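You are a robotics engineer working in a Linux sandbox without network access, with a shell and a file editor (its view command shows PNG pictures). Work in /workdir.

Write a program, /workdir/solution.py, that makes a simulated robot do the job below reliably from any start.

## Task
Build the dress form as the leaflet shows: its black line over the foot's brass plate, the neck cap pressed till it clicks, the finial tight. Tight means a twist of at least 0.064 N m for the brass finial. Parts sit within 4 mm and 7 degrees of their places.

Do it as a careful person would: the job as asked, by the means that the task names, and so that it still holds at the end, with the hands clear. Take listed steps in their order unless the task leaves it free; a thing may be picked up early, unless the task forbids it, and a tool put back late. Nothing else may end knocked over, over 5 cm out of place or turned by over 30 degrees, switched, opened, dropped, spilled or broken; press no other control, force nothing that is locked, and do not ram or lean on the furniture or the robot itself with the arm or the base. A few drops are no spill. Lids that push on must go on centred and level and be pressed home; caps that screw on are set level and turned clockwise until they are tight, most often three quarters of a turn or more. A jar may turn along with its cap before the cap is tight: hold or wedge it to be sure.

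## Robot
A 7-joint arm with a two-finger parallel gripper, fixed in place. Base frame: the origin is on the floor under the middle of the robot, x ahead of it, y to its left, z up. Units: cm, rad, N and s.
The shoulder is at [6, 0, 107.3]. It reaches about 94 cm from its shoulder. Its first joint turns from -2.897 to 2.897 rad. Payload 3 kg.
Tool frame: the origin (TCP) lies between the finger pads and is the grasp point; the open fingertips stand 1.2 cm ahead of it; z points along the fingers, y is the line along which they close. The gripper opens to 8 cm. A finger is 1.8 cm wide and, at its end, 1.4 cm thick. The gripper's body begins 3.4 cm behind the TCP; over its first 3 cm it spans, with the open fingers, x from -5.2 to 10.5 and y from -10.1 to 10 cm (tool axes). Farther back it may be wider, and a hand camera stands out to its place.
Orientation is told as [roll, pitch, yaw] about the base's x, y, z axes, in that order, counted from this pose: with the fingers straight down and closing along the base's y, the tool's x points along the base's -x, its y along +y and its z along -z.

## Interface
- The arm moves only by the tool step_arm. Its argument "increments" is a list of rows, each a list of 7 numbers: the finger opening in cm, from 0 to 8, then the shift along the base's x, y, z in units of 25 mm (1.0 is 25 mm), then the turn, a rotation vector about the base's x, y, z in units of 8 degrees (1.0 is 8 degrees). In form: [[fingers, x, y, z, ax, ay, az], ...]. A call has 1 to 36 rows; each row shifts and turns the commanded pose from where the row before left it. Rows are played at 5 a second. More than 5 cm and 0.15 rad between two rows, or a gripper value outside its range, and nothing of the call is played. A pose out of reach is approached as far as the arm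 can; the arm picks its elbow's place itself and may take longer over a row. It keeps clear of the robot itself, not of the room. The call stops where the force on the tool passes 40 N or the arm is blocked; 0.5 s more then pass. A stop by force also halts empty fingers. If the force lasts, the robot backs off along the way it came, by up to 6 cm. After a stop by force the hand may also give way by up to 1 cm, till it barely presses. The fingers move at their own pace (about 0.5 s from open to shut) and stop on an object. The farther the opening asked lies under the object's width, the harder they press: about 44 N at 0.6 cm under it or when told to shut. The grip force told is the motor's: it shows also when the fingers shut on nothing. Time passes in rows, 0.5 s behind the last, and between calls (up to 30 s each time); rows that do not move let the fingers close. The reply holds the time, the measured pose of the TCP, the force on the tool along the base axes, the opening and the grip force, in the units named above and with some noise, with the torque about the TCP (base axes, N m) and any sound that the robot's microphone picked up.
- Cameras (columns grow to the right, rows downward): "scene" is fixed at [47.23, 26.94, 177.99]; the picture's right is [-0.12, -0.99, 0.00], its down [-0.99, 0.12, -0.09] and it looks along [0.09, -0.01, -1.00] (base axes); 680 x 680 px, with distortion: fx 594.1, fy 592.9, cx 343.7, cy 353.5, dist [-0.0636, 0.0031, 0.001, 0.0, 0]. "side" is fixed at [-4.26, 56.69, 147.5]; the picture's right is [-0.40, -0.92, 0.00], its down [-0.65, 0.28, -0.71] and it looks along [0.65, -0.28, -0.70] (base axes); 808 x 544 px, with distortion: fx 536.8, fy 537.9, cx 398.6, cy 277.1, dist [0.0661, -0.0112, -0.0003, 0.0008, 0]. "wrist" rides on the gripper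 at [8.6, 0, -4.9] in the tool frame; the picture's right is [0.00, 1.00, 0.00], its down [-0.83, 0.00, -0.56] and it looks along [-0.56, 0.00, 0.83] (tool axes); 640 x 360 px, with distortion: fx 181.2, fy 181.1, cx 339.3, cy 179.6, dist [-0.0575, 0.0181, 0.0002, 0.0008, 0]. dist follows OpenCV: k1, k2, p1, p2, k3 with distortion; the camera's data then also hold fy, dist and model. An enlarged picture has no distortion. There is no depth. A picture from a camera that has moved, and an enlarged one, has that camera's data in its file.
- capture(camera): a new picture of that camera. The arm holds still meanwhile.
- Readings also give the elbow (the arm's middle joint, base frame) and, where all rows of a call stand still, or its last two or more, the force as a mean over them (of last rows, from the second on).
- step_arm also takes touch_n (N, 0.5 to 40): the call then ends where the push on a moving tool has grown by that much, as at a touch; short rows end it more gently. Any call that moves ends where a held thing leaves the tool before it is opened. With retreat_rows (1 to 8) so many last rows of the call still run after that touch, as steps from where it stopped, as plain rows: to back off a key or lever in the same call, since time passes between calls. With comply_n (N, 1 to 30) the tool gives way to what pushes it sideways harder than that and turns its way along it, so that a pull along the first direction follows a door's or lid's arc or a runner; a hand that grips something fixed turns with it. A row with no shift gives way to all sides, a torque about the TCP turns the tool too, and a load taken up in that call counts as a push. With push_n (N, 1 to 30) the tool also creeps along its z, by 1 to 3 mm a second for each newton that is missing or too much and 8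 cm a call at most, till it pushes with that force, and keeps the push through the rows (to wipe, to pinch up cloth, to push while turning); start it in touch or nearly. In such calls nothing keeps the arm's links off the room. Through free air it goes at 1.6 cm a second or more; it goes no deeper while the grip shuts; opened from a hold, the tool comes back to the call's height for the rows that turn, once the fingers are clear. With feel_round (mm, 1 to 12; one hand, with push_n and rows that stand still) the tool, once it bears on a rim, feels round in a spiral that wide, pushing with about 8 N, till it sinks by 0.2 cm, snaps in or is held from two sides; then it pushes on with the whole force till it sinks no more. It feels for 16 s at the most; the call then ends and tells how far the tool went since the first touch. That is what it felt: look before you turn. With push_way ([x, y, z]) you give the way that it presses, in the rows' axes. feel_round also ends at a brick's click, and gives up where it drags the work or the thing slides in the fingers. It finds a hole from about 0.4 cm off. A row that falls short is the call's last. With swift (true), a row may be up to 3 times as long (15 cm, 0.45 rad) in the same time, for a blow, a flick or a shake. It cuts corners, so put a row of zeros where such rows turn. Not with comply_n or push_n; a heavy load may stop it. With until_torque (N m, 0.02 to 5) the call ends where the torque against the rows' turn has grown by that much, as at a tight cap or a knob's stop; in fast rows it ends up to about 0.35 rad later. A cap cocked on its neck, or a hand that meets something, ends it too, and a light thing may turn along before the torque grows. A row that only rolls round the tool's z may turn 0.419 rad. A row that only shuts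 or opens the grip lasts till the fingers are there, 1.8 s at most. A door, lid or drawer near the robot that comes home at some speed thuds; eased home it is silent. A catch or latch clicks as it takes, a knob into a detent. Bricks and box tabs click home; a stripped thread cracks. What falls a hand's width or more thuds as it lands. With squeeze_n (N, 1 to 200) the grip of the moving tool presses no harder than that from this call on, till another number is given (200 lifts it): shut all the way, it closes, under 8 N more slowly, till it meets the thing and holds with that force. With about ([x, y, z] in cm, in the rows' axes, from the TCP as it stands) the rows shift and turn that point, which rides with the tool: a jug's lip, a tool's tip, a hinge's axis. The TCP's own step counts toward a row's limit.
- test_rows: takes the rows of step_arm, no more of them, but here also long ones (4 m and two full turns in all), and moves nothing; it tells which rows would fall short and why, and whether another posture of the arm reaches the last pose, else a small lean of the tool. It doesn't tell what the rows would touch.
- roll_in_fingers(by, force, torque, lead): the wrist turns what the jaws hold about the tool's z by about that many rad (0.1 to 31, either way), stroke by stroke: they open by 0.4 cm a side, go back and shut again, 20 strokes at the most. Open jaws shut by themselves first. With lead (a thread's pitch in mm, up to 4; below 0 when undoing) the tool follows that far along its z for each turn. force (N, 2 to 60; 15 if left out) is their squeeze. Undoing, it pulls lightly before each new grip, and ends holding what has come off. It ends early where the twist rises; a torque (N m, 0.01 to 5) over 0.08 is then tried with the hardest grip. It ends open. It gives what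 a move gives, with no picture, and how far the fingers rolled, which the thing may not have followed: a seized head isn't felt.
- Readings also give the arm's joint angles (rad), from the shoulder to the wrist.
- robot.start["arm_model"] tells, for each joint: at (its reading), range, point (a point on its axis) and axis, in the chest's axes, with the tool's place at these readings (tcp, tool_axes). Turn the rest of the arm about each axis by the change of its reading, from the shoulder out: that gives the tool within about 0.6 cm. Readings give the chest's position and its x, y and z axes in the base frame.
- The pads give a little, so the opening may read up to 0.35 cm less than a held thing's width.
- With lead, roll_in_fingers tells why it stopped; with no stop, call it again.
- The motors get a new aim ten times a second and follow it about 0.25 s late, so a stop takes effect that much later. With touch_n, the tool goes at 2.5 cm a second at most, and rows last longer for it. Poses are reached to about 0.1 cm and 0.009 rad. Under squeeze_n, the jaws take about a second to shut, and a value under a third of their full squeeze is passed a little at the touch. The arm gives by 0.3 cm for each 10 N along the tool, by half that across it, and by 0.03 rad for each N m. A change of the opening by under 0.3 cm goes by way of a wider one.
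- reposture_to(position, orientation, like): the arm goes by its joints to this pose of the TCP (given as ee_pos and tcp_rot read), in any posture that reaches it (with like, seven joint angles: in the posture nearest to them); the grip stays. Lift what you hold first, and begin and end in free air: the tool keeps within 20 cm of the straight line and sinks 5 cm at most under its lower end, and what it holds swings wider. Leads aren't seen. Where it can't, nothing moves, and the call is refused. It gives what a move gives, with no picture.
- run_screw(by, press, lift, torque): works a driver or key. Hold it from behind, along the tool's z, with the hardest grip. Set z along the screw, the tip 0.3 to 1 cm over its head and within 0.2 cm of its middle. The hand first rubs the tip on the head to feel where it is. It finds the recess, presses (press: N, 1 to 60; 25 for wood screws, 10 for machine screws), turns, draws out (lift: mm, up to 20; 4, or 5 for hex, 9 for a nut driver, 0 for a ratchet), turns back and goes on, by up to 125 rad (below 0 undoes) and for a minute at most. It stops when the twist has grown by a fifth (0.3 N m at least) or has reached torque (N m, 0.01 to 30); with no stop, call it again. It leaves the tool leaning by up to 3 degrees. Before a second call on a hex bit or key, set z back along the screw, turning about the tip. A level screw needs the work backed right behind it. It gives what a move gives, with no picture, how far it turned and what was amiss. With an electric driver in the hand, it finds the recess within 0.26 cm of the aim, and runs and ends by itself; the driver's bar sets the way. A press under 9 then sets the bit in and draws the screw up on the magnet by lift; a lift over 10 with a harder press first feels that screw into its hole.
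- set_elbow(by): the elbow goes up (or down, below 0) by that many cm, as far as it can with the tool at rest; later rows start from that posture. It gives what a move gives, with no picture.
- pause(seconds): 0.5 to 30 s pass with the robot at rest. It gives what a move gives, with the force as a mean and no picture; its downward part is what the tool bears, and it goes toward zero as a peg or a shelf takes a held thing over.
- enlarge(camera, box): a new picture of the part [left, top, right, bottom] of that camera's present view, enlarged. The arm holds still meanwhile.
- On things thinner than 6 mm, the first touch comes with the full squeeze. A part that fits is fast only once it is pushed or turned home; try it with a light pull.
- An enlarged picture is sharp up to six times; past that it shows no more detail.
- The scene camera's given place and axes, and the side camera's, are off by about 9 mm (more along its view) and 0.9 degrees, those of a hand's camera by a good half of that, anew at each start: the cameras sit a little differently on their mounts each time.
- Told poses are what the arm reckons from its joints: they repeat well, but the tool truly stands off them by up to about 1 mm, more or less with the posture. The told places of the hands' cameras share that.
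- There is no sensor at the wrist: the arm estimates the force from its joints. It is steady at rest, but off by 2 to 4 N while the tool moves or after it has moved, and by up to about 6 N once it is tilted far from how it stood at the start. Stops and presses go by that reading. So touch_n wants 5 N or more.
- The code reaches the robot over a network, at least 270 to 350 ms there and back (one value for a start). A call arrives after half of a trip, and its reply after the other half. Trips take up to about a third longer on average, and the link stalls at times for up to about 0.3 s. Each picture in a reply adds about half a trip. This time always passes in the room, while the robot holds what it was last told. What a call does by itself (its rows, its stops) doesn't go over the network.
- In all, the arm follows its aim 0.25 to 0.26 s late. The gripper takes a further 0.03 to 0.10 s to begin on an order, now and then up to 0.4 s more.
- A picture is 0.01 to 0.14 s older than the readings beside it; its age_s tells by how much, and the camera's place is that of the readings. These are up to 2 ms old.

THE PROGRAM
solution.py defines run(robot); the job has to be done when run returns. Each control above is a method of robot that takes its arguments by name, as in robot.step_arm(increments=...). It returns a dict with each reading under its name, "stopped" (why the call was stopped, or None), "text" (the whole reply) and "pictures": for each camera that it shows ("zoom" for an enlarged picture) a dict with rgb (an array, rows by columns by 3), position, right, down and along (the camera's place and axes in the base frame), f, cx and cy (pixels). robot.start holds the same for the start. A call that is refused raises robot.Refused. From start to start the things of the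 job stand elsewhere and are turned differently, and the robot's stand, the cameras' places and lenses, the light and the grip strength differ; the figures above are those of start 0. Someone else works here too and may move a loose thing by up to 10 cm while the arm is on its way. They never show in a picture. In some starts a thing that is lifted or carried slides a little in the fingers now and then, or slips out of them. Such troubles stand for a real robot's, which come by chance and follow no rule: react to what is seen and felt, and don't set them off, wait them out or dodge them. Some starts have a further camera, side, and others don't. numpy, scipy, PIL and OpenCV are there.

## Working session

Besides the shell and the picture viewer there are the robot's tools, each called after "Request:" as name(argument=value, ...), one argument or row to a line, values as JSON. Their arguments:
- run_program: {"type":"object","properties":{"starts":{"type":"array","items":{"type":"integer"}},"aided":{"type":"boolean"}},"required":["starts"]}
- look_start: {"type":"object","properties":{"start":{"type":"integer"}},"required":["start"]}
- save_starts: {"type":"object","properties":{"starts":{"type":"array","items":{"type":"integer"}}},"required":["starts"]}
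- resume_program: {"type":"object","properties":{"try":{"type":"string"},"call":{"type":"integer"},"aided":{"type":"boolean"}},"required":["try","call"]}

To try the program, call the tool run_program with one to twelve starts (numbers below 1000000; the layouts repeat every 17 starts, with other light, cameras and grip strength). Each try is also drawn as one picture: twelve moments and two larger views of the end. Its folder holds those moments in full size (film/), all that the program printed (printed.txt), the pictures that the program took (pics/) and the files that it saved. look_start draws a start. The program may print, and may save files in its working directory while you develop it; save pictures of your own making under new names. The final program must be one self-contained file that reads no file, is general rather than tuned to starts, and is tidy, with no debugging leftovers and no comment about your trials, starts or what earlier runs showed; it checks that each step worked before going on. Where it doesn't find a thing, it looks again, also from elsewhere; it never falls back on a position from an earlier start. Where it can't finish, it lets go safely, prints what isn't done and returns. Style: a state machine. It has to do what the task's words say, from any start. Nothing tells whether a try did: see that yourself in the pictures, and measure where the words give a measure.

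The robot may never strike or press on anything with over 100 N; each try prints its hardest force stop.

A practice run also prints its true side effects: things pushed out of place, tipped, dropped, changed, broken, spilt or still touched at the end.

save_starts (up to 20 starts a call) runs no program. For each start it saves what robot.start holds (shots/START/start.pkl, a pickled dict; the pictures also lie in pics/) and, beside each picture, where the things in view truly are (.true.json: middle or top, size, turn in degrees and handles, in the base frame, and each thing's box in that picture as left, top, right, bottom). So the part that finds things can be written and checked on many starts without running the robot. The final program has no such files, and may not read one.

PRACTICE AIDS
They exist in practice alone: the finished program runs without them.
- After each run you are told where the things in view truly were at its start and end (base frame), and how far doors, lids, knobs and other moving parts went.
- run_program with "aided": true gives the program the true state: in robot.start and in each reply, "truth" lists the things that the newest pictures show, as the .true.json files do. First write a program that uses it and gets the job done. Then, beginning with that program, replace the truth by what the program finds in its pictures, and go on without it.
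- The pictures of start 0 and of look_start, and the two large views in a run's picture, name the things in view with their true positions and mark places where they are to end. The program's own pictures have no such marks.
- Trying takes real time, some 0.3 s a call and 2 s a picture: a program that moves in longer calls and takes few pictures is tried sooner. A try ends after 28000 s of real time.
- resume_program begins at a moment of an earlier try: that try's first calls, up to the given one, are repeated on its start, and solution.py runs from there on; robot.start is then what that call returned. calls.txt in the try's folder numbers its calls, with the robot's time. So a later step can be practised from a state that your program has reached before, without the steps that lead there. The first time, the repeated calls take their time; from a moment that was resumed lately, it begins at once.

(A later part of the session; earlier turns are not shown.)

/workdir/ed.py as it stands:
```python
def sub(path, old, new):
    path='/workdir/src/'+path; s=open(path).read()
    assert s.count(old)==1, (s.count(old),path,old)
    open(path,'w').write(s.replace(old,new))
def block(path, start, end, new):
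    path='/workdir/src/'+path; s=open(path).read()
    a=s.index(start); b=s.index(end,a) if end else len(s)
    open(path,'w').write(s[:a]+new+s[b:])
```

```bash
cd /workdir && ls -la e1.py e2.py && grep -c "pinches_of" src/f_plan.py; grep -n "rows_upright" src/*.py; grep -n "best_release\|best_grip\|goals_for" src/h_states.py; cat t12.py
```

```text
-rw-r--r-- 1 agent agent 6250 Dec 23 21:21 e1.py
-rw-r--r-- 1 agent agent 6726 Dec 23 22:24 e2.py
0
src/f_plan.py:119:    def rows_upright(self, joints, tools):
src/g_hand.py:56:            count = max(self.arm.rows_upright(self.joints, tools), 1)
164:    def goals_for(self, part, staging):
176:                later = best_grip(Room(self.hand.arm, places), part, frame, self.goals_for(part, False))[0]
177:                if later > 3 and later > best_grip(self.room(part), part, frame, self.goals_for(part, True))[0] + 0.5:
317:                cost, grip = best_grip(room, part, frame, self.goals_for(part, staging), self.failed_grips)
353:        cost, self.goal = best_release(self.room(), self.grip, self.goals_for(self.part, self.staging)(self.grip))
474:            cost, goal = best_release(self.room(), self.grip, self.goals_for(self.part, True)(self.grip))
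from data import *
import time
st=pickle.load(open('shots/7/start.pkl','rb')); arm=Arm(st)
W=pickle.load(open('worlds.pkl','rb'))
def world(k):
    w=W[k]; pl={t:w[n] for n,t in TH.items()}; pl[LEAFLET]=w['leaflet']; pl[HOLDER]=w['post']; pl.update(zip(BOARDS,w['boards'])); return pl
if __name__=='__main__':
  for k in sorted(W):
    pl=world(k); line=[]; t0=time.time(); F=pl[FOOT]
    for p in PARTS:
        room=Room(arm,{t:f for t,f in pl.items() if t is not p})
        goals=[F@upright([0,0,p.seat],y) for y in np.arange(0,2*np.pi-.01,2*np.pi/(p.turns or 24))]
        c,g=best_grip(room,p,pl[p],lambda g:goals)
        nv=len(room.viewpoints(apply(pl[p],p.shape.middle),11,None))
        line.append('%s:'%p.name[:4]+('NONE' if g is None else '%.1f/%d'%(c,np.round(np.arcsin(g.tool[2,0])/DEG)))+'(%d)'%nv)
        pl[p]=goals[0]
    print(k,' '.join(line),round(time.time()-t0),flush=True)
```

```bash
cd /workdir && ls && wc -l src/* && cat mk.sh && cat e2.py
```

```text
b1.pkl
b2.pkl
bundle.py
core.py
data.py
devlib.py
devv.py
e1.py
e2.py
ed.py
exp1.py
exp2.py
exp3.py
exp4.py
exp5.py
exp6.py
exp7.py
mk.sh
mont.py
mshots.py
o1.txt
o2.txt
ov.py
ov2.py
ovset.py
pics
qs.py
rect.py
rep.py
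runs
shapes0.py
shots
solution.py
src
src_bak1
src_bak2
start0
t0.py
t1.py
t10.py
t11.py
t12.py
t13.py
t14.py
t15.py
t16.py
t17.py
t18.py
t19.pkl
t19.py
t2.py
t20.py
t21.py
t22.py
t23.py
t24.py
t3.py
t4.py
t5.py
t6.py
t7.py
t8.py
t9.py
t_b1.py
t_b2.py
t_fit0.py
top_truth.pkl
v
viz.py
worlds.pkl
  101 src/a_head.py
  143 src/b_solids.py
  148 src/c_parts.py
  173 src/d_fit.py
  270 src/e_find.py
  286 src/f_plan.py
  153 src/g_hand.py
  493 src/h_states.py
  115 src/z_dev.py
 1882 total
cd /workdir; cat src/[a-y]_*.py > core.py
if [ "$1" = dev ]; then cat core.py src/z_dev.py > solution.py; fi
if [ "$1" = final ]; then cp core.py solution.py; fi
if [ "$1" = resume ]; then python - "$2" "$3" <<'EOP'
import sys,pickle,base64
st=pickle.load(open('runs/%s/dev.pkl'%sys.argv[1],'rb'))[1]; c=int(sys.argv[2])
open('solution.py','w').write(open('core.py').read()+open('src/z_dev.py').read().replace('#RESUME','_RESUME=(%d,%r)'%(c,base64.b64encode(st[c]).decode())))
EOP
fi
if [ "$1" = drops ]; then cat core.py src/z_dev.py | sed "s/^#DROPS/_DROPS=$2/" > solution.py; fi
from ed import *
block('f_plan.py','class Grip:',None,
'''class Grip:
    """A tool pose in a part's frame, the part's width between the pads there, a cost, and the room left round the part.

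    In a pinch the part may turn in ways that are not foreseen.
    """

    def __init__(self, tool, width, cost, room=2.2, pinch=False):
        self.tool, self.width, self.cost, self.pinch = tool, width, cost, pinch
        self.opening = min(width + room, 8.0)

    @property
    def pitch(self):
        return np.arctan2(self.tool[2, 0], -self.tool[2, 2])


def rise_needed(tool, width, ground):
    """How far the tool has to go up for the hand to clear the ground."""
    return max(ground + 0.12 - lowest(tool, finger_blocks(width)[::2]).min(),
               min(ground, TABLE + BOARD_TOP) + 0.25 - lowest(tool, GRIPPER_BODY).min(), 0)


def grips_of(part, frame):
    """Ways to grip the part at its holds as it stands or lies, from above or aslant."""
    cloud, down = apply(frame, part.shape.cloud), is_down(frame)
    for hold in HOLDS[part]:
        for yaw, pitch in itertools.product(range(0, 360, 15 if len(hold.widths) == 1 else 90),
                                            range(-hold.swing, hold.swing + 1, 6 if down else 12)):
            across_x, slant = len(hold.widths) > 1 and yaw % 180 != 0, min(abs(pitch), 90) * DEG
            width = hold.widths[0 if across_x else -1]
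            tool = frame @ pose((0, 0, hold.floor + 0.13 + 1.2 * np.cos(slant) + 0.9 * np.sin(slant)), tool_rot(yaw * DEG, pitch * DEG))
            rise = rise_needed(tool, width, cloud[:, 2].min() - 0.3 * (not down))
            tool = shifted(tool, rise * EZ)
            if tool[2, 2] < -0.3 and rise <= 0.8 * down and distances_to(GRIPPER_BODY, apply(inverse(tool), cloud)).min() > 0.3:
                cost = hold.cost + abs(pitch) / 25 + 0.3 * (pitch != 0) + 0.3 * across_x + np.arccos(-tool[2, 2]) + rise
                cost += 0.4 * abs(np.sin(yaw * DEG)) * (part is SHOULDER) + 4 * abs(tool[2, 1]) * down
                yield Grip(inverse(frame) @ tool, width, cost)
                yield Grip(inverse(frame) @ tool, width, cost + 2, 0.9)


def pinches_of(part, frame):
    """Ways to pinch the part across its whole width, only to move it."""
    cloud = apply(frame, part.shape.cloud)
    for yaw, pitch in itertools.product(range(0, 360, 15), range(-24, 49, 12)):
        tool = pose(cloud.mean(axis=0), tool_rot(yaw * DEG, pitch * DEG))
        low, high = (extreme(apply(inverse(tool), cloud), axis=0) for extreme in (np.min, np.max))
        tool, width = tool @ pose((0, (low[1] + high[1]) / 2, min(low[2] + 3.0, 0))), high[1] - low[1]
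        tool = shifted(tool, rise_needed(tool, width, cloud[:, 2].min()) * EZ)
        x, y, z = apply(inverse(tool), cloud).T
        padded = y[(np.abs(x) < 0.9) & (np.abs(z) < 1.1)]
        firmness = (padded.max(initial=0) - padded.min(initial=0)) / width
        if width < 7 and firmness > 0.85:
            yield Grip(inverse(frame) @ tool, width, abs(pitch) / 25 + 20 * (1 - firmness), 1.0, pinch=True)


def set_downs(part, grip, spots):
    """Poses in which to let the part go on these spots: upright, or where the grip is too slant, leaning and just over them."""
    goals = []
    for lean in np.arange(0, abs(grip.pitch) + 15 * DEG if abs(grip.pitch) > 20 * DEG else 1e-3, 6 * DEG):
        rot = tool_rot(0, grip.pitch - np.sign(grip.pitch) * lean) @ grip.tool[:3, :3].T
        tool = part.resting(rot, (0, 0), 0) @ grip.tool
        height = max(0.1 - lowest(tool, finger_blocks(grip.opening) + GRIPPER_BODY).min(), 0)
        if height < 4.5 and tool[2, 2] < 0 and (part is not POST or not 3 * DEG < tilt_of(rot) < 80 * DEG):
            goals += [part.resting(turn(yaw * DEG * EZ) @ rot, spot, spot[2] + height) for spot in spots for yaw in range(0, 360, 30)]
    return goals


def height_over_board(part, frame):
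    return apply(frame, part.shape.cloud)[:, 2].min() - TABLE - BOARD_TOP


def best_release(room, part, grip, goals, bound=np.inf):
    """The cheapest of these poses for a part in this grip, with its cost, if that is under the bound.

    A part that has to be let go leaning should lean little and fall little; if it will lie, its top should point to the robot.
    """
    def drawback(goal):
        tool = goal @ grip.tool
        azimuth, fall = azimuth_of(tool[:3, 3]), height_over_board(part, goal) if goal[2, 3] < TABLE + 8 and part.seat else 0
        return (0.1 * abs(yaw_and_lean(tool)[0] - azimuth) + min(tilt_of(goal), 100 * DEG) / (8 * DEG) + 0.7 * max(fall, 0)
                + (tilt_of(goal) > 60 * DEG) * (2 + goal[:3, 2] @ heading(azimuth)))

    drawbacks = np.array([drawback(goal) for goal in goals])
    order, best = np.argsort(drawbacks), (np.inf, None)
    for chunk in (order[first:first + 24] for first in range(0, len(goals), 24)):
        if drawbacks[chunk[0]] >= min(best[0], bound):
            break
        costs = drawbacks[chunk] + room.strain([goals[i] @ grip.tool for i in chunk], grip.opening, lambda tool: (
            backed_off(tool), arrival(tool), cleared(arrival(tool))))
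        best = min(best, (costs.min(), goals[chunk[costs.argmin()]]), key=lambda item: item[0])
    return best


def best_grip(room, part, frame, goals_for, failed=(), ways=grips_of):
    """The cheapest grip that takes the part from its pose to one of the goals for that grip: the cost and the grip, if any.

    Tool poses like those that have failed cost more.
    """
    grips, best = list(ways(part, frame)), (np.inf, None)
    for grip in grips:
        grip.cost += 2 * sum(angle_between(frame @ grip.tool, tool) < 0.3 for tool in failed)
    for grip in sorted(grips, key=lambda grip: grip.cost):
        if grip.cost >= best[0]:
            break
        load = apply(inverse(grip.tool), part.shape.cloud)
        cost = grip.cost + room.strain([frame @ grip.tool], grip.opening,
                                       lambda tool: (backed_off(tool), cleared(backed_off(tool)), cleared(tool, load)))[0]
        if cost < best[0]:
            cost += best_release(room, part, grip, goals_for(grip), best[0] - cost)[0]
            best = min(best, (cost, grip), key=lambda item: item[0])
    return best

''')
sub('f_plan.py','''        azimuth, fall = azimuth_of(tool[:3, 3]), height_over_board(part, goal) if goal[2, 3] < TABLE + 8 and part.seat else 0
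        return (0.1 * abs(yaw_and_lean(tool)[0] - azimuth) + min(tilt_of(goal), 100 * DEG) / (8 * DEG) + 0.7 * max(fall, 0)
''','''        azimuth, fall = azimuth_of(tool[:3, 3]), 0 if hasattr(goal, "x") else height_over_board(part, goal)
        return (0.1 * abs(yaw_and_lean(tool)[0] - azimuth) + tilt_of(goal) / (8 * DEG) + 0.7 * max(fall, 0)
''')
```

```bash
cd /workdir && cat src/f_plan.py
```

```text
# ---------------------------------------------------------------- the arm and the room

DOWN = np.diag([-1.0, 1.0, -1.0])
WRIST_MIDDLE = 45 * DEG
OVER_PARTS, OVER_ALL = TABLE + 9, TABLE + 45
GRIPPER_BODY = [([-5.2, -10.1, -11], [3.2, 10.1, -3.4]), ([3.2, -3, -8.5], [10.5, 3, -3.4])]
FOREARM = [(0, 7.5, 8), (0, 1, 7.5), (7, 7, 7.5), (7, 1, 7), (14, 5.5, 7.5), (14, 0.5, 7), (21, 1.5, 8.5), (28, 0, 8), (35, 0, 8.5)]
WRIST = [(15, 8), (21, 7), (26, 7)]


def tool_rot(yaw, pitch=0.0):
    """Fingers down with the camera looking along yaw; a pitch over zero raises the camera's side."""
    return turn(yaw * EZ) @ turn(pitch * EY) @ DOWN


def yaw_and_lean(tool):
    """The tool's yaw, counted so that the wrist can turn between any two, and its lean as a turn vector."""
    middle = azimuth_of(tool[:3, 3]) + WRIST_MIDDLE
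    yaw = middle + wrap(yaw_of(tool[:3, :3] @ DOWN) - middle)
    return yaw, turn_vector(tool[:3, :3] @ tool_rot(yaw).T)


def between(start, end, step=3.0):
    """Evenly spaced tool poses after start, up to end; long ways curve round the arm's root."""
    def spelt(tool):
        yaw, lean = yaw_and_lean(tool)
        return np.array([azimuth_of(tool[:3, 3]), flat_distance(tool[:3, 3], ARM_ROOT), tool[2, 3], yaw, *lean])

    first, last = spelt(start), spelt(end)
    change = last - first
    length = np.linalg.norm(change[:3] * [max(first[1], last[1]), 1, 1])
    count = int(max(length / step, (abs(change[3]) + np.linalg.norm(change[4:])) / 0.14)) + 1
    return [pose(around_root(*row[:3]), turn(row[4:]) @ tool_rot(row[3])) for row in np.linspace(first, last, count + 1)[1:]]


def through(stops, step=3.0):
    return [tool for a, b in zip(stops, stops[1:]) if not np.allclose(a, b) for tool in between(a, b, step)]


def finger_blocks(opening, inset=0.0):
    half = opening / 2
    return [block for s in (-1, 1) for block in (([-0.9, s * half, -0.9], [0.9, s * (half + 1.4), 1.2]),
                                                 ([-1.1, s * (half + inset), -3.4], [1.1, s * (half + 2.6), -0.9]))]


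def lowest(tool, blocks):
    """The height of each block's lowest corner."""
    blocks = np.array(blocks)
    return apply(tool, blocks.mean(axis=1))[:, 2] - np.abs(blocks[:, 1] - blocks[:, 0]) @ np.abs(tool[2, :3]) / 2


def distances_to(blocks, points):
    """For each block, how far the nearest of the points lies outside it."""
    blocks = np.array(blocks)
    outside = np.maximum(np.abs(points[:, None] - blocks.mean(axis=1)) - np.abs(blocks[:, 1] - blocks[:, 0]) / 2, 0)
    return np.sqrt((outside ** 2).sum(axis=2).min(axis=0, initial=99))


def cleared(tool, load=None):
    """The pose raised till the hand and its load, a cloud in the tool's frame, pass over all loose parts."""
    low = lowest(tool, finger_blocks(8) + GRIPPER_BODY).min()
    low = low if load is None else min(low, apply(tool, load)[:, 2].min())
    return shifted(tool, max(OVER_PARTS - low, 0) * EZ)


def backed_off(tool, length=4.5):
    return tool @ pose((0, 0, -length))


def arrival(tool):
    """Over the place where a part is let go, and aside so that the camera sees that place past the part."""
    return shifted(tool, 7 * EZ + tool[:3, :3] @ (-5, 0, -7) * [1, 1, 0])


class Arm:
    """The joints that reach a tool pose, with the elbow up."""

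    def __init__(self, start):
        model = start["arm_model"]
        chest = pose(start["chest position"], np.transpose(start["chest axes"]))
        self.home, (low, self.high) = np.array(model["at"]), np.transpose(model["range"])
        self.low = np.maximum(low, [-3, -2, -3, 0.55, -3, -1, -4])
        self.points, self.axes = apply(chest, model["point"]), unit(np.array(model["axis"])) @ chest[:3, :3].T
        self.tool = chest @ pose(model["tcp"], Rotation.from_matrix(np.transpose(model["tool_axes"])).as_matrix())

    def place(self, joints):
        """For rows of joint angles: points on the joints' axes, the axes, and the tool's places and orientations."""
        rot, shift, points, axes = np.eye(3), np.zeros((len(joints), 3)), [], []
        for point, axis, angles in zip(self.points, self.axes, (joints - self.home).T):
            points.append(rot @ point + shift)
            axes.append(rot @ axis + 0 * shift)
            rot = rot @ Rotation.from_rotvec(angles[:, None] * axis).as_matrix()
            shift = points[-1] - rot @ point
        return np.stack(points, 1), np.stack(axes, 1), rot @ self.tool[:3, 3] + shift, rot @ self.tool[:3, :3]

    def nearer(self, joints, tools, elbow=1.0):
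        """Rows of joint angles after the least change towards the poses, and what they lacked of them before.

        elbow is the share of its due that the joint which swings the elbow takes on.
        """
        points, axes, place, rot = self.place(joints)
        error = np.hstack([(tools[:, :3, 3] - place) / 30, turn_vector(tools[:, :3, :3] @ rot.transpose(0, 2, 1))])
        shares = np.array([1, 1, elbow, 1, 1, 1, 1])
        slopes = np.concatenate([np.cross(axes, place[:, None] - points) / 30, axes], axis=2) * shares[:, None]
        step = shares * (slopes @ np.linalg.solve(slopes.transpose(0, 2, 1) @ slopes + 1e-3 * np.eye(6), error[..., None]))[..., 0]
        step /= np.maximum(np.abs(step).max(axis=1, keepdims=True) / 0.4, 1)
        return np.clip(joints + step, self.low, self.high), np.linalg.norm(error, axis=1)

    def solve(self, tools):
        """Joint angles for each pose, and how far they stay from their limits; below zero if out of reach."""
        tools = np.array(tools)
        joints = np.array([[azimuth_of(t[:3, 3]), 0.4, 0, 1.8, 0, 0.95, azimuth_of(t[:3, 3]) - yaw_and_lean(t)[0]] for t in tools])
        for _ in range(24):
            joints, error = self.nearer(joints, tools, 0.2)
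        spare = np.minimum(joints - self.low, self.high - joints).min(axis=1)
        return joints, np.where(error < 0.004, spare, -1.0)

    def rows_upright(self, joints, tools):
        """Through how many of the poses the arm goes from these joint angles till its elbow has strayed too far."""
        joints = np.array([joints])
        for count, (tool, upright_joints) in enumerate(zip(tools, self.solve(tools)[0])):
            for _ in range(3):
                joints = self.nearer(joints, tool[None])[0]
            if np.abs(joints - upright_joints).max() > 0.3:
                return count
        return len(tools)

    def balls(self, joints):
        """Centres of balls that hold the forearm, which bulges to the left, and the wrist; and their radii."""
        points, axes, place, rot = self.place(joints)
        forearm = [points[:, 4] - back * axes[:, 4] + left * axes[:, 5] for back, left, _ in FOREARM]
        wrist = [place - back * rot[:, :, 2] for back, _ in WRIST]
        return np.stack(forearm + wrist, 1), np.array([ball[-1] for ball in FOREARM + WRIST])


class Room:
    """What the arm must keep clear of: the things, the table, and the walls that may stand not far beyond them.

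    Gaps are told as shares of the gap that each piece of the robot likes to keep: 1 is ample, 0 is a touch.
    """
    BEYOND = 20

    def __init__(self, arm, places):
        self.arm = arm
        ring = [around_root(azimuth, 32, 0) for azimuth in np.arange(24) * np.pi / 12]
        clouds = {thing: apply(frame, thing.shape.cloud) for thing, frame in places.items()}
        self.points = np.concatenate([ring, *clouds.values()])
        self.tree = cKDTree(self.points)
        self.walls = ConvexHull(np.concatenate([ring] + [c for t, c in clouds.items() if t not in BOARDS])[:, :2]).equations

    def gaps(self, tools, opening, load=None):
        """The narrowest gap at each tool pose, the joints there, and how far they stay from their limits."""
        joints, spare = self.arm.solve(tools)
        centres, radii = self.arm.balls(joints)
        free = np.minimum(self.tree.query(centres)[0], centres[..., 2] - TABLE)
        to_walls = self.BEYOND - (centres[..., :2] @ self.walls[:, :2].T + self.walls[:, 2]).max(axis=-1)
        result = ((np.minimum(free, to_walls + 3) - radii).min(axis=1) / 3).clip(max=1)
        blocks, liked = np.array(finger_blocks(opening) + GRIPPER_BODY), np.array([0.4, 0.8, 0.4, 0.8, 2.0, 2.0])
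        for i in np.flatnonzero((spare >= 0) & (result > 0)):
            tool = tools[i]
            near = apply(inverse(tool), self.points[np.abs(self.points - tool[:3, 3]).max(axis=1) < 18])
            result[i] = min(result[i], (np.minimum(distances_to(blocks, near), 3 * (lowest(tool, blocks) - TABLE)) / liked).min())
            if load is not None:
                result[i] = min(result[i], (self.tree.query(apply(tool, load), distance_upper_bound=3)[0].min() - 0.4) / 1.6)
        return np.where(spare >= 0, result, -1.0), joints, spare

    def route(self, start, goal, opening, load=None):
        """The stops of the shortest of some simple ways between two tool poses that keeps clear; or None."""
        def raised(tool, height, inward):
            inward = min(inward, max(flat_distance(tool[:3, 3], ARM_ROOT) - 33, 0))
            return shifted(tool, max(height - tool[2, 3], 0) * EZ - inward * heading(azimuth_of(tool[:3, 3])))

        ways = [[start, goal]]
        for height, inward in itertools.product((max(start[2, 3], goal[2, 3]), 94, 101, 108, 116, 124), (0, 8, 20, 32)):
            first, last = raised(start, height, inward), raised(goal, height, inward)
            ways += [[start, first, goal], [start, last, goal], [start, first, last, goal],
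                     [start, raised(start, height, 0), first, last, raised(goal, height, 0), goal]]
        ways.sort(key=lambda way: sum(np.linalg.norm(a[:3, 3] - b[:3, 3]) + 2 for a, b in zip(way, way[1:])))
        ends = self.gaps([start, goal], opening, load)[0].clip(-1, 1)
        fallback = 0.4, None
        for way in ways:
            tools = [start] + through(way)
            places = np.array([tool[:3, 3] for tool in tools])
            needed = np.minimum(*(gap + np.linalg.norm(places - end[:3, 3], axis=1) / 8 for gap, end in zip(ends, (start, goal))))
            gaps, joints, spare = self.gaps(tools, opening, load)
            smooth = np.abs(np.diff(joints[spare >= 0], axis=0)).max(initial=0) < 0.6
            share = 1 + (gaps - needed.clip(max=1)).min() if smooth else 0
            if share > 0.9:
                return way
            fallback = max(fallback, (share, way), key=lambda item: item[0])
        return fallback[1]

    def strain(self, tools, opening, steps):
        """A cost for working at each of these tool poses and at the steps from it; infinite if that cannot be done."""
        gaps, _, spare = self.gaps([step for tool in tools for step in (tool, *steps(tool))], opening)
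        gaps, spare = gaps.reshape(len(tools), -1).min(axis=1), spare.reshape(len(tools), -1).min(axis=1)
        cost = 4 * (1 - gaps) ** 2 + 20 * np.maximum(0.25 - spare, 0) ** 2
        return np.where((gaps > 0.1) & (spare > 0.12), cost, np.inf)

    def viewpoints(self, middle, distance, load):
        """Clear tool poses from which the camera sees a spot about this far ahead, past a load; with its lines of sight."""
        rots = [tool_rot(yaw * DEG, pitch * DEG) for yaw in range(0, 360, 15) for pitch in (12, 0, -15, -30)]
        aside = 0 if load is None else 6
        tools = [pose(middle - rot @ (aside, 0, distance + more), rot) for rot in rots for more in (0, 5)]
        tools = [tool for tool in tools if np.allclose(cleared(tool, load), tool)]
        if not tools:
            return []
        gaps, _, spare = self.gaps(tools, 8, load)
        eyes = np.array([apply(tool, (8.6, 0, -4.9)) for tool in tools])
        sights = middle + np.linspace(0.3, 0.9, 9)[:, None, None] * (eyes - middle)
        usable = (gaps > 0.9) & (spare > 0.1) & (self.tree.query(sights)[0].min(axis=0) > 1.5)
        return [(tool, unit(middle - eye)) for tool, eye, good in zip(tools, eyes, usable) if good]


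class Grip:
    """A tool pose in a part's frame, the part's width between the pads there, and a cost."""

    def __init__(self, tool, width, cost):
        self.tool, self.width, self.cost = tool, width, cost
        self.opening = min(width + 2.2, 8.0)


def grips_of(part, frame):
    """Ways to grip the part as it stands or lies, from above or aslant."""
    ground = apply(frame, part.shape.cloud)[:, 2].min()
    for hold in HOLDS[part]:
        for yaw, pitch in itertools.product(range(0, 360, 15 if len(hold.widths) == 1 else 90), range(-hold.swing, hold.swing + 1, 12)):
            across_x, slant = len(hold.widths) > 1 and yaw % 180 != 0, min(abs(pitch), 90) * DEG
            width = hold.widths[0 if across_x else -1]
            tool = frame @ pose((0, 0, hold.floor + 0.13 + 1.2 * np.cos(slant) + 0.9 * np.sin(slant)), tool_rot(yaw * DEG, pitch * DEG))
            rise = max(ground + 0.12 - lowest(tool, finger_blocks(width)[::2]).min(), 0) if is_down(frame) else 0
            tool = shifted(tool, rise * EZ)
            if (tool[2, 2] < -0.3 and rise < 0.9 and lowest(tool, GRIPPER_BODY).min() > min(ground, TABLE + BOARD_TOP) + 0.2
                    and distances_to(GRIPPER_BODY, apply(inverse(tool) @ frame, part.shape.cloud)).min() > 0.3):
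                cost = hold.cost + abs(pitch) / 25 + 0.3 * (pitch != 0) + 0.3 * across_x + np.arccos(-tool[2, 2]) + rise
                cost += 0.4 * abs(np.sin(yaw * DEG)) * (part is SHOULDER) + 4 * abs(tool[2, 1]) * is_down(frame)
                yield Grip(inverse(frame) @ tool, width, cost)


def set_downs(part, grip, spots):
    """Poses in which to let the part go on these spots: upright, or leaning where the grip is too slant for that."""
    pitch = np.arctan2(grip.tool[2, 0], -grip.tool[2, 2])
    goals = []
    for lean in np.arange(0, abs(pitch) + 15 * DEG if abs(pitch) > 20 * DEG else 1e-3, 12 * DEG):
        rot = turn(-np.sign(pitch) * lean * grip.tool[:3, 1])
        low = lowest(part.resting(rot, (0, 0), 0) @ grip.tool, finger_blocks(grip.opening) + GRIPPER_BODY).min()
        if lean == 0 or part is not POST or lean > 80 * DEG:
            goals += [part.resting(turn(yaw * DEG * EZ) @ rot, spot, spot[2] + max(0.1 - low, 0))
                      for spot in spots for yaw in range(0, 360, 30) if low > (-0.3 if lean else 0)]
    return goals


def best_release(room, grip, goals):
    """The cheapest of these poses for a part in this grip, with its cost.

    A part that has to be let go leaning should lean little; if it will lie, its top should point to the robot.
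    """
    if not goals:
        return np.inf, None
    tools = [goal @ grip.tool for goal in goals]
    costs = room.strain(tools, grip.opening, lambda tool: (backed_off(tool), arrival(tool), cleared(arrival(tool))))
    for i, (goal, tool) in enumerate(zip(goals, tools)):
        azimuth = azimuth_of(tool[:3, 3])
        costs[i] += 0.1 * abs(yaw_and_lean(tool)[0] - azimuth) + tilt_of(goal) / (8 * DEG) + is_down(goal) * (2 + goal[:3, 2] @ heading(azimuth))
    return costs.min(), goals[costs.argmin()]


def best_grip(room, part, frame, goals_for, failed=()):
    """The cheapest grip that takes the part from its pose to one of the goals for that grip: the cost and the grip, if any.

    Tool poses like those that have failed cost more.
    """
    grips, best = list(grips_of(part, frame)), (np.inf, None)
    for grip in grips:
        grip.cost += 2 * sum(angle_between(frame @ grip.tool, tool) < 0.3 for tool in failed)
    for grip in sorted(grips, key=lambda grip: grip.cost):
        if grip.cost >= best[0]:
            break
        load = apply(inverse(grip.tool), part.shape.cloud)
        cost = grip.cost + room.strain([frame @ grip.tool], grip.opening,
                                       lambda tool: (backed_off(tool), cleared(backed_off(tool)), cleared(tool, load)))[0]
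        if cost < best[0]:
            best = min(best, (cost + best_release(room, grip, goals_for(grip))[0], grip), key=lambda item: item[0])
    return best
```

```bash
cd /workdir && cat -n src/h_states.py | sed -n 1,260p
```

```text
     1	
     2	# ---------------------------------------------------------------- the state machine
     3	
     4	State = enum.Enum("State", "START SEEK CALIBRATE CHOOSE INSPECT PLAN GRASP CARRY PUT_ASIDE SEAT REFIND PRESS SCREW "
     5	                           "VERIFY STRAIGHTEN RECOVER GIVE_UP FINISH END")
     6	
     7	
     8	class Builder:
     9	    """Has a method for each state, which does that step, checks it and gives the next state."""
    10	    PATIENCE = 16
    11	    TIGHT = 0.1
    12	
    13	    def __init__(self, robot):
    14	        self.robot, self.hand, self.map = robot, Hand(robot), Map()
    15	        scene = robot.start["pictures"]["scene"]
    16	        self.middle = View(scene).ground([scene["cx"], scene["cy"]], TABLE)
    17	        self.built, self.awkward, self.fastened, self.straight = [], [], set(), False
    18	        self.part, self.grip, self.goal, self.holding, self.staging = FOOT, None, None, False, False
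    19	        self.last_place, self.searches, self.false_finds, self.failed_grips = self.middle, 0, [], []
    20	        self.haunts = collections.defaultdict(list)
    21	        self.visits = collections.Counter()
    22	
    23	    def step(self, state):
    24	        self.visits[state, self.part] += 1
    25	        if self.visits[state, self.part] > self.PATIENCE:
    26	            return State.GIVE_UP
    27	        try:
    28	            return getattr(self, state.name.lower())()
    29	        except (Setback, self.robot.Refused) as trouble:
    30	            print(f"{self.part.name}, {state.name.lower()}: {trouble}")
    31	            return {State.GIVE_UP: State.FINISH, State.FINISH: State.END}.get(state, State.RECOVER)
    32	
    33	    # ---- going about and looking
    34	
    35	    def room(self, *without):
    36	        return Room(self.hand.arm, self.map.places(*without))
    37	
    38	    def load(self):
    39	        return apply(inverse(self.grip.tool), self.part.shape.cloud) if self.holding else None
    40	
    41	    def travel(self, goal):
    42	        load = self.load()
    43	        way = self.room().route(cleared(self.hand.tool, load), cleared(goal, load), max(self.hand.opening, self.hand.asked), load)
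    44	        if way is None:
    45	            raise Setback("no clear way")
    46	        self.hand.cruise(way)
    47	        if not np.allclose(way[-1], goal):
    48	            self.hand.move([goal])
    49	
    50	    def go_high(self, azimuth, radius, pitch=0.0):
    51	        self.travel(pose(around_root(azimuth, radius, OVER_ALL), tool_rot(azimuth, pitch)))
    52	
    53	    def view_of(self, thing, frame, margin):
    54	        view = self.hand.look(apply(frame, thing.shape.cloud), margin)
    55	        view.covers += [(other.shape, place) for other, place in self.map.places(thing, LEAFLET, *BOARDS).items()
    56	                        if flat_distance(place[:3, 3], frame[:3, 3]) < 25]
    57	        if self.holding and thing is not self.part:
    58	            view.covers.append((self.part.shape, view.tool @ inverse(self.grip.tool)))
    59	        return view
    60	
    61	    def go_to_see(self, thing, frame, earlier, distance):
    62	        """Goes where the camera sees the thing well, from a side that differs from the earlier views'."""
    63	        middle = apply(frame, thing.shape.middle)
    64	        sights = [unit(middle - view.eye) for view in earlier]
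    65	        line_seen = thing.line is None or any(abs(sight @ frame[:3, 1]) > 0.4 for sight in sights)
    66	
    67	        def cost(viewpoint):
    68	            tool, sight = viewpoint
    69	            sameness = sum(max(70 * DEG - abs(wrap(np.arctan2(*sight[:2]) - np.arctan2(*old[:2]))), 0) for old in sights)
    70	            way = np.linalg.norm((tool - self.hand.tool)[:3, 3]) / 30 + abs(yaw_and_lean(tool)[0] - yaw_and_lean(self.hand.tool)[0]) / 4
    71	            edge_on = 0 if line_seen else max(0.55 - abs(sight @ frame[:3, 1]), 0)
    72	            return 4 * sameness + way + 8 * edge_on + 4 * abs(sight[2] + 0.72) + np.linalg.norm(tool[:3, 3] - middle) / 10
    73	
    74	        if not self.holding:
    75	            self.hand.asked = 8.0
    76	        for more in (0, 10, 20):
    77	            viewpoints = self.room(thing).viewpoints(middle, distance + more, self.load())
    78	            if viewpoints:
    79	                return self.travel(min(viewpoints, key=cost)[0])
    80	        raise Setback(f"no place from which to see the {thing.name}")
    81	
    82	    def examine(self, thing, reach):
    83	        """Measures the thing, within reach of its place on the map, from two sides or more. Tells whether it is there."""
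    84	        frame, views = self.map[thing], []
    85	        for count in range(1, 5):
    86	            self.go_to_see(thing, frame, views, 11 if reach < 5 else 24)
    87	            views.append(self.view_of(thing, frame, reach + 0.5))
    88	            score, found = recognise(thing, frame, views[::-1], reach)
    89	            sure = score > 0.69 - 0.035 * count
    90	            if score > PLAUSIBLE:
    91	                frame, reach = found, 1.0
    92	                if thing.line is not None:
    93	                    frame, margin = rightway(thing, frame, views)
    94	                    sure &= margin > 0.8
    95	            if count > 1 and (sure or score < PLAUSIBLE):
    96	                break
    97	        if sure:
    98	            self.map.measure(thing, frame)
    99	        return sure
   100	
   101	    def look_in_hand(self):
   102	        if not self.still_held():
   103	            raise Setback("it has left the fingers")
   104	        view = self.view_of(self.part, self.hand.tool @ inverse(self.grip.tool), 1.0)
   105	        score, held = in_hand(self.part, inverse(self.grip.tool), view)
   106	        if score < PLAUSIBLE:
   107	            raise Setback("it does not show in the fingers")
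   108	        self.grip.tool = inverse(held)
   109	
   110	    def overview(self):
   111	        """An overview from a place that the present search has not used yet, and whether the scene camera took it."""
   112	        count, self.searches = self.searches % 8, self.searches + 1
   113	        azimuth = azimuth_of(self.middle)
   114	        if count in (0, 2):
   115	            self.go_high(azimuth - (90 - 12 * count) * DEG, 35)
   116	            tiles = [self.robot.enlarge(camera="scene", box=[left, top, left + 236, top + 236])["pictures"]["zoom"]
   117	                     for left, top in itertools.product((0, 222, 444), repeat=2)]
   118	            return Overview(tiles, self.middle, 64, told_camera(tiles[0])), True
   119	        spot = self.last_place if count == 1 else around_root(azimuth + (0, -22, 22, -40, 40)[count - 3] * DEG, 64, TABLE)
   120	        self.hand.asked = 8.0
   121	        self.go_high(azimuth_of(spot), np.clip(flat_distance(spot, ARM_ROOT) - 6, 35, 62), 12 * DEG)
   122	        tiles = [self.hand.enlarge([left, top, left + 160, top + 90]) for left, top in itertools.product((190, 330), (60, 135, 210))]
   123	        return Overview([picture for picture, _ in tiles], spot, 30, tiles[0][1] @ self.hand.mount), False
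   124	
   125	    # ---- where parts are to go
   126	
   127	    def misturn(self, part):
   128	        """How far a keyed part is turned from the foot's front."""
   129	        return wrap(part.turns * (yaw_of(self.map[part]) - yaw_of(self.map[FOOT]))) / max(part.turns, 1)
   130	
   131	    def base(self):
   132	        return [thing for thing in self.built if thing is not CUSHION][-1]
   133	
   134	    def next_part(self):
   135	        return next((part for part in PARTS if part not in self.built), None)
   136	
   137	    def seats(self, part):
   138	        """The part's poses on the form as it stands."""
   139	        base = self.base()
   140	        yaw = yaw_of(self.map[FOOT]) + self.misturn(base) - np.clip(self.misturn(base), -DEG, DEG)
   141	        axis = apply(self.map[base], (0, 0, base.shape.high[2] - 1))
   142	        spot = [axis[0], axis[1], self.map[base][2, 3] + part.seat - base.seat]
   143	        return [upright(spot, yaw + spin) for spin in np.linspace(0, 2 * np.pi, part.turns or 24, endpoint=False)]
   144	
   145	    def sits(self, part):
   146	        offset = inverse(self.seats(part)[0]) @ self.map[part]
   147	        turned = abs(self.misturn(part) - self.misturn(self.base())) if part.turns else 0
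   148	        return (np.hypot(*offset[:2, 3]) < 0.28 and abs(offset[2, 3]) < PROUD.get(part, 0) + 0.25
   149	                and tilt_of(offset) < 7 * DEG and turned < 10 * DEG)
   150	
   151	    def spare_spots(self, part):
   152	        """The roomiest handy spots of the boards."""
   153	        others, foot = self.room(part, *BOARDS).tree, self.map[FOOT][:3, 3]
   154	
   155	        def merit(spot):
   156	            radius = flat_distance(spot, ARM_ROOT)
   157	            return min(others.query(spot + 5 * EZ)[0], 14) + min(flat_distance(spot, foot), 24) / 2 - abs(radius - 58) / 4 - max(radius - 68, 0)
   158	
   159	        ticks = np.linspace(-1, 1, 9) * (12 - part.shape.radius)
   160	        spots = [apply(self.map[board], (x, y, 0)) * [1, 1, 0] + (TABLE + BOARD_TOP) * EZ
   161	                 for board in BOARDS if board in self.map for x in ticks for y in ticks]
   162	        return sorted((spot for spot in spots if others.query(spot + 2 * EZ)[0] > part.shape.radius + 1.5), key=merit)[-2:]
   163	
   164	    def goals_for(self, part, staging):
   165	        """Gives for a grip the poses in which the part may be let go: on a spare spot if staging, else on its seat."""
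   166	        if staging:
   167	            return functools.partial(set_downs, part, spots=self.spare_spots(part))
   168	        return lambda grip: self.seats(part)
   169	
   170	    def hemmed_in(self):
   171	        """The parts that the growing form will make hard to fetch."""
   172	        places, result = self.map.places(), []
   173	        for part in PARTS:
   174	            frame = places.pop(part, None)
   175	            if part not in (CUSHION, POST) and frame is not None:
   176	                later = best_grip(Room(self.hand.arm, places), part, frame, self.goals_for(part, False))[0]
   177	                if later > 3 and later > best_grip(self.room(part), part, frame, self.goals_for(part, True))[0] + 0.5:
   178	                    result.append(part)
   179	            places[part] = self.seats(part)[0]
   180	        return result
   181	
   182	    def doubt_top(self):
   183	        """Has the form's top part measured again before anything more is put on it."""
   184	        self.built = self.built[:-1] or self.built
   185	
   186	    # ---- the fingers
   187	
   188	    def still_held(self):
   189	        return self.holding and self.hand.opening > self.grip.width / 3
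   190	
   191	    def release(self):
   192	        self.hand.open(self.grip.opening)
   193	        if self.holding:
   194	            self.map.measured[self.part] = self.hand.tool @ inverse(self.grip.tool)
   195	        self.holding = False
   196	        self.hand.move([backed_off(self.hand.tool)], 1.5)
   197	
   198	    def reach_over(self, part, height, opening):
   199	        """Brings the open fingers straight down to this height of a part on top of the form; gives that pose."""
   200	        spot = apply(self.map[part], (0, 0, height))
   201	        tool = pose(spot, tool_rot(azimuth_of(spot) + WRIST_MIDDLE))
   202	        self.grip = Grip(inverse(self.map[part]) @ tool, HOLDS[part][0].widths[0], 0)
   203	        self.hand.asked = opening
   204	        self.travel(backed_off(tool))
   205	        self.hand.close_in(tool)
   206	        return tool
   207	
   208	    def clasp(self):
   209	        self.hand.shut(12 if self.part is CUSHION else 40)
   210	        if not -0.5 - 0.5 * (self.part is CUSHION) < self.hand.opening - self.grip.width < 0.3:
   211	            raise Setback("the fingers did not shut on it rightly")
   212	
   213	    # ---- the states
   214	
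   215	    def start(self):
   216	        self.hand.move([pose(around_root(azimuth_of(self.hand.tool[:3, 3]), 38, 112), self.hand.tool[:3, :3])])
   217	        return State.SEEK
   218	
   219	    def seek(self):
   220	        """Takes one overview and looks in it for the part, and for all else that is not where the map has it."""
   221	        overview, from_scene = self.overview()
   222	        register = self.map.seen if from_scene else self.map.measured
   223	        if from_scene:
   224	            register.update(overview.leaflet())
   225	            boards = overview.boards()
   226	            register.update(boards if len(boards) >= sum(board in self.map for board in BOARDS) else {})
   227	        missing = [thing for thing in [FOOT, *PARTS] if thing not in self.map]
   228	        for thing, frame in [*self.map.places(*BOARDS).items(), *((self.part, frame) for frame in self.false_finds)]:
   229	            frame = self.map.as_seen(frame) if from_scene else frame
   230	            if from_scene and thing in PARTS and thing not in [self.part, *self.built] and not overview.shows(thing, frame):
   231	                missing.append(thing)
   232	            else:
   233	                overview.cross_out(thing.shape, frame)
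   234	        with_holder = HOLDER not in self.map and self.searches <= 3
   235	        found = overview.locate([POST_IN_HOLDER if thing is POST and with_holder else thing
   236	                                 for thing in missing if from_scene or thing is self.part])
   237	        if POST_IN_HOLDER in found:
   238	            found[POST] = found.pop(POST_IN_HOLDER)
   239	        if POST in found and not self.haunts[POST]:
   240	            found[HOLDER] = found[POST]
   241	        for thing, frame in found.items():
   242	            self.map.forget(thing)
   243	            register[thing] = frame
   244	        if self.part not in self.map and self.haunts[self.part]:
   245	            self.map.measured[self.part] = self.haunts[self.part].pop()
   246	        if self.part not in self.map or (LEAFLET not in self.map and self.searches < 3):
   247	            return State.SEEK
   248	        return State.CALIBRATE if self.part is FOOT else State.INSPECT
   249	
   250	    def calibrate(self):
   251	        """Measures the foot from all round, which also tells how the wrist camera truly sits."""
   252	        hand, frame = self.hand, self.map[FOOT]
   253	        self.go_high(azimuth_of(frame[:3, 3]), max(flat_distance(frame[:3, 3], ARM_ROOT) - 20, 35))
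   254	        views = [self.view_of(FOOT, frame, 5)]
   255	        score, frame = recognise(FOOT, frame, views, 5)
   256	        if score < PLAUSIBLE:
   257	            self.map.forget(FOOT)
   258	            raise Setback("it is not where it was seen")
   259	        for distance in (24, 11, 11, 22, 11, 11):
   260	            self.map.measure(FOOT, frame)
```

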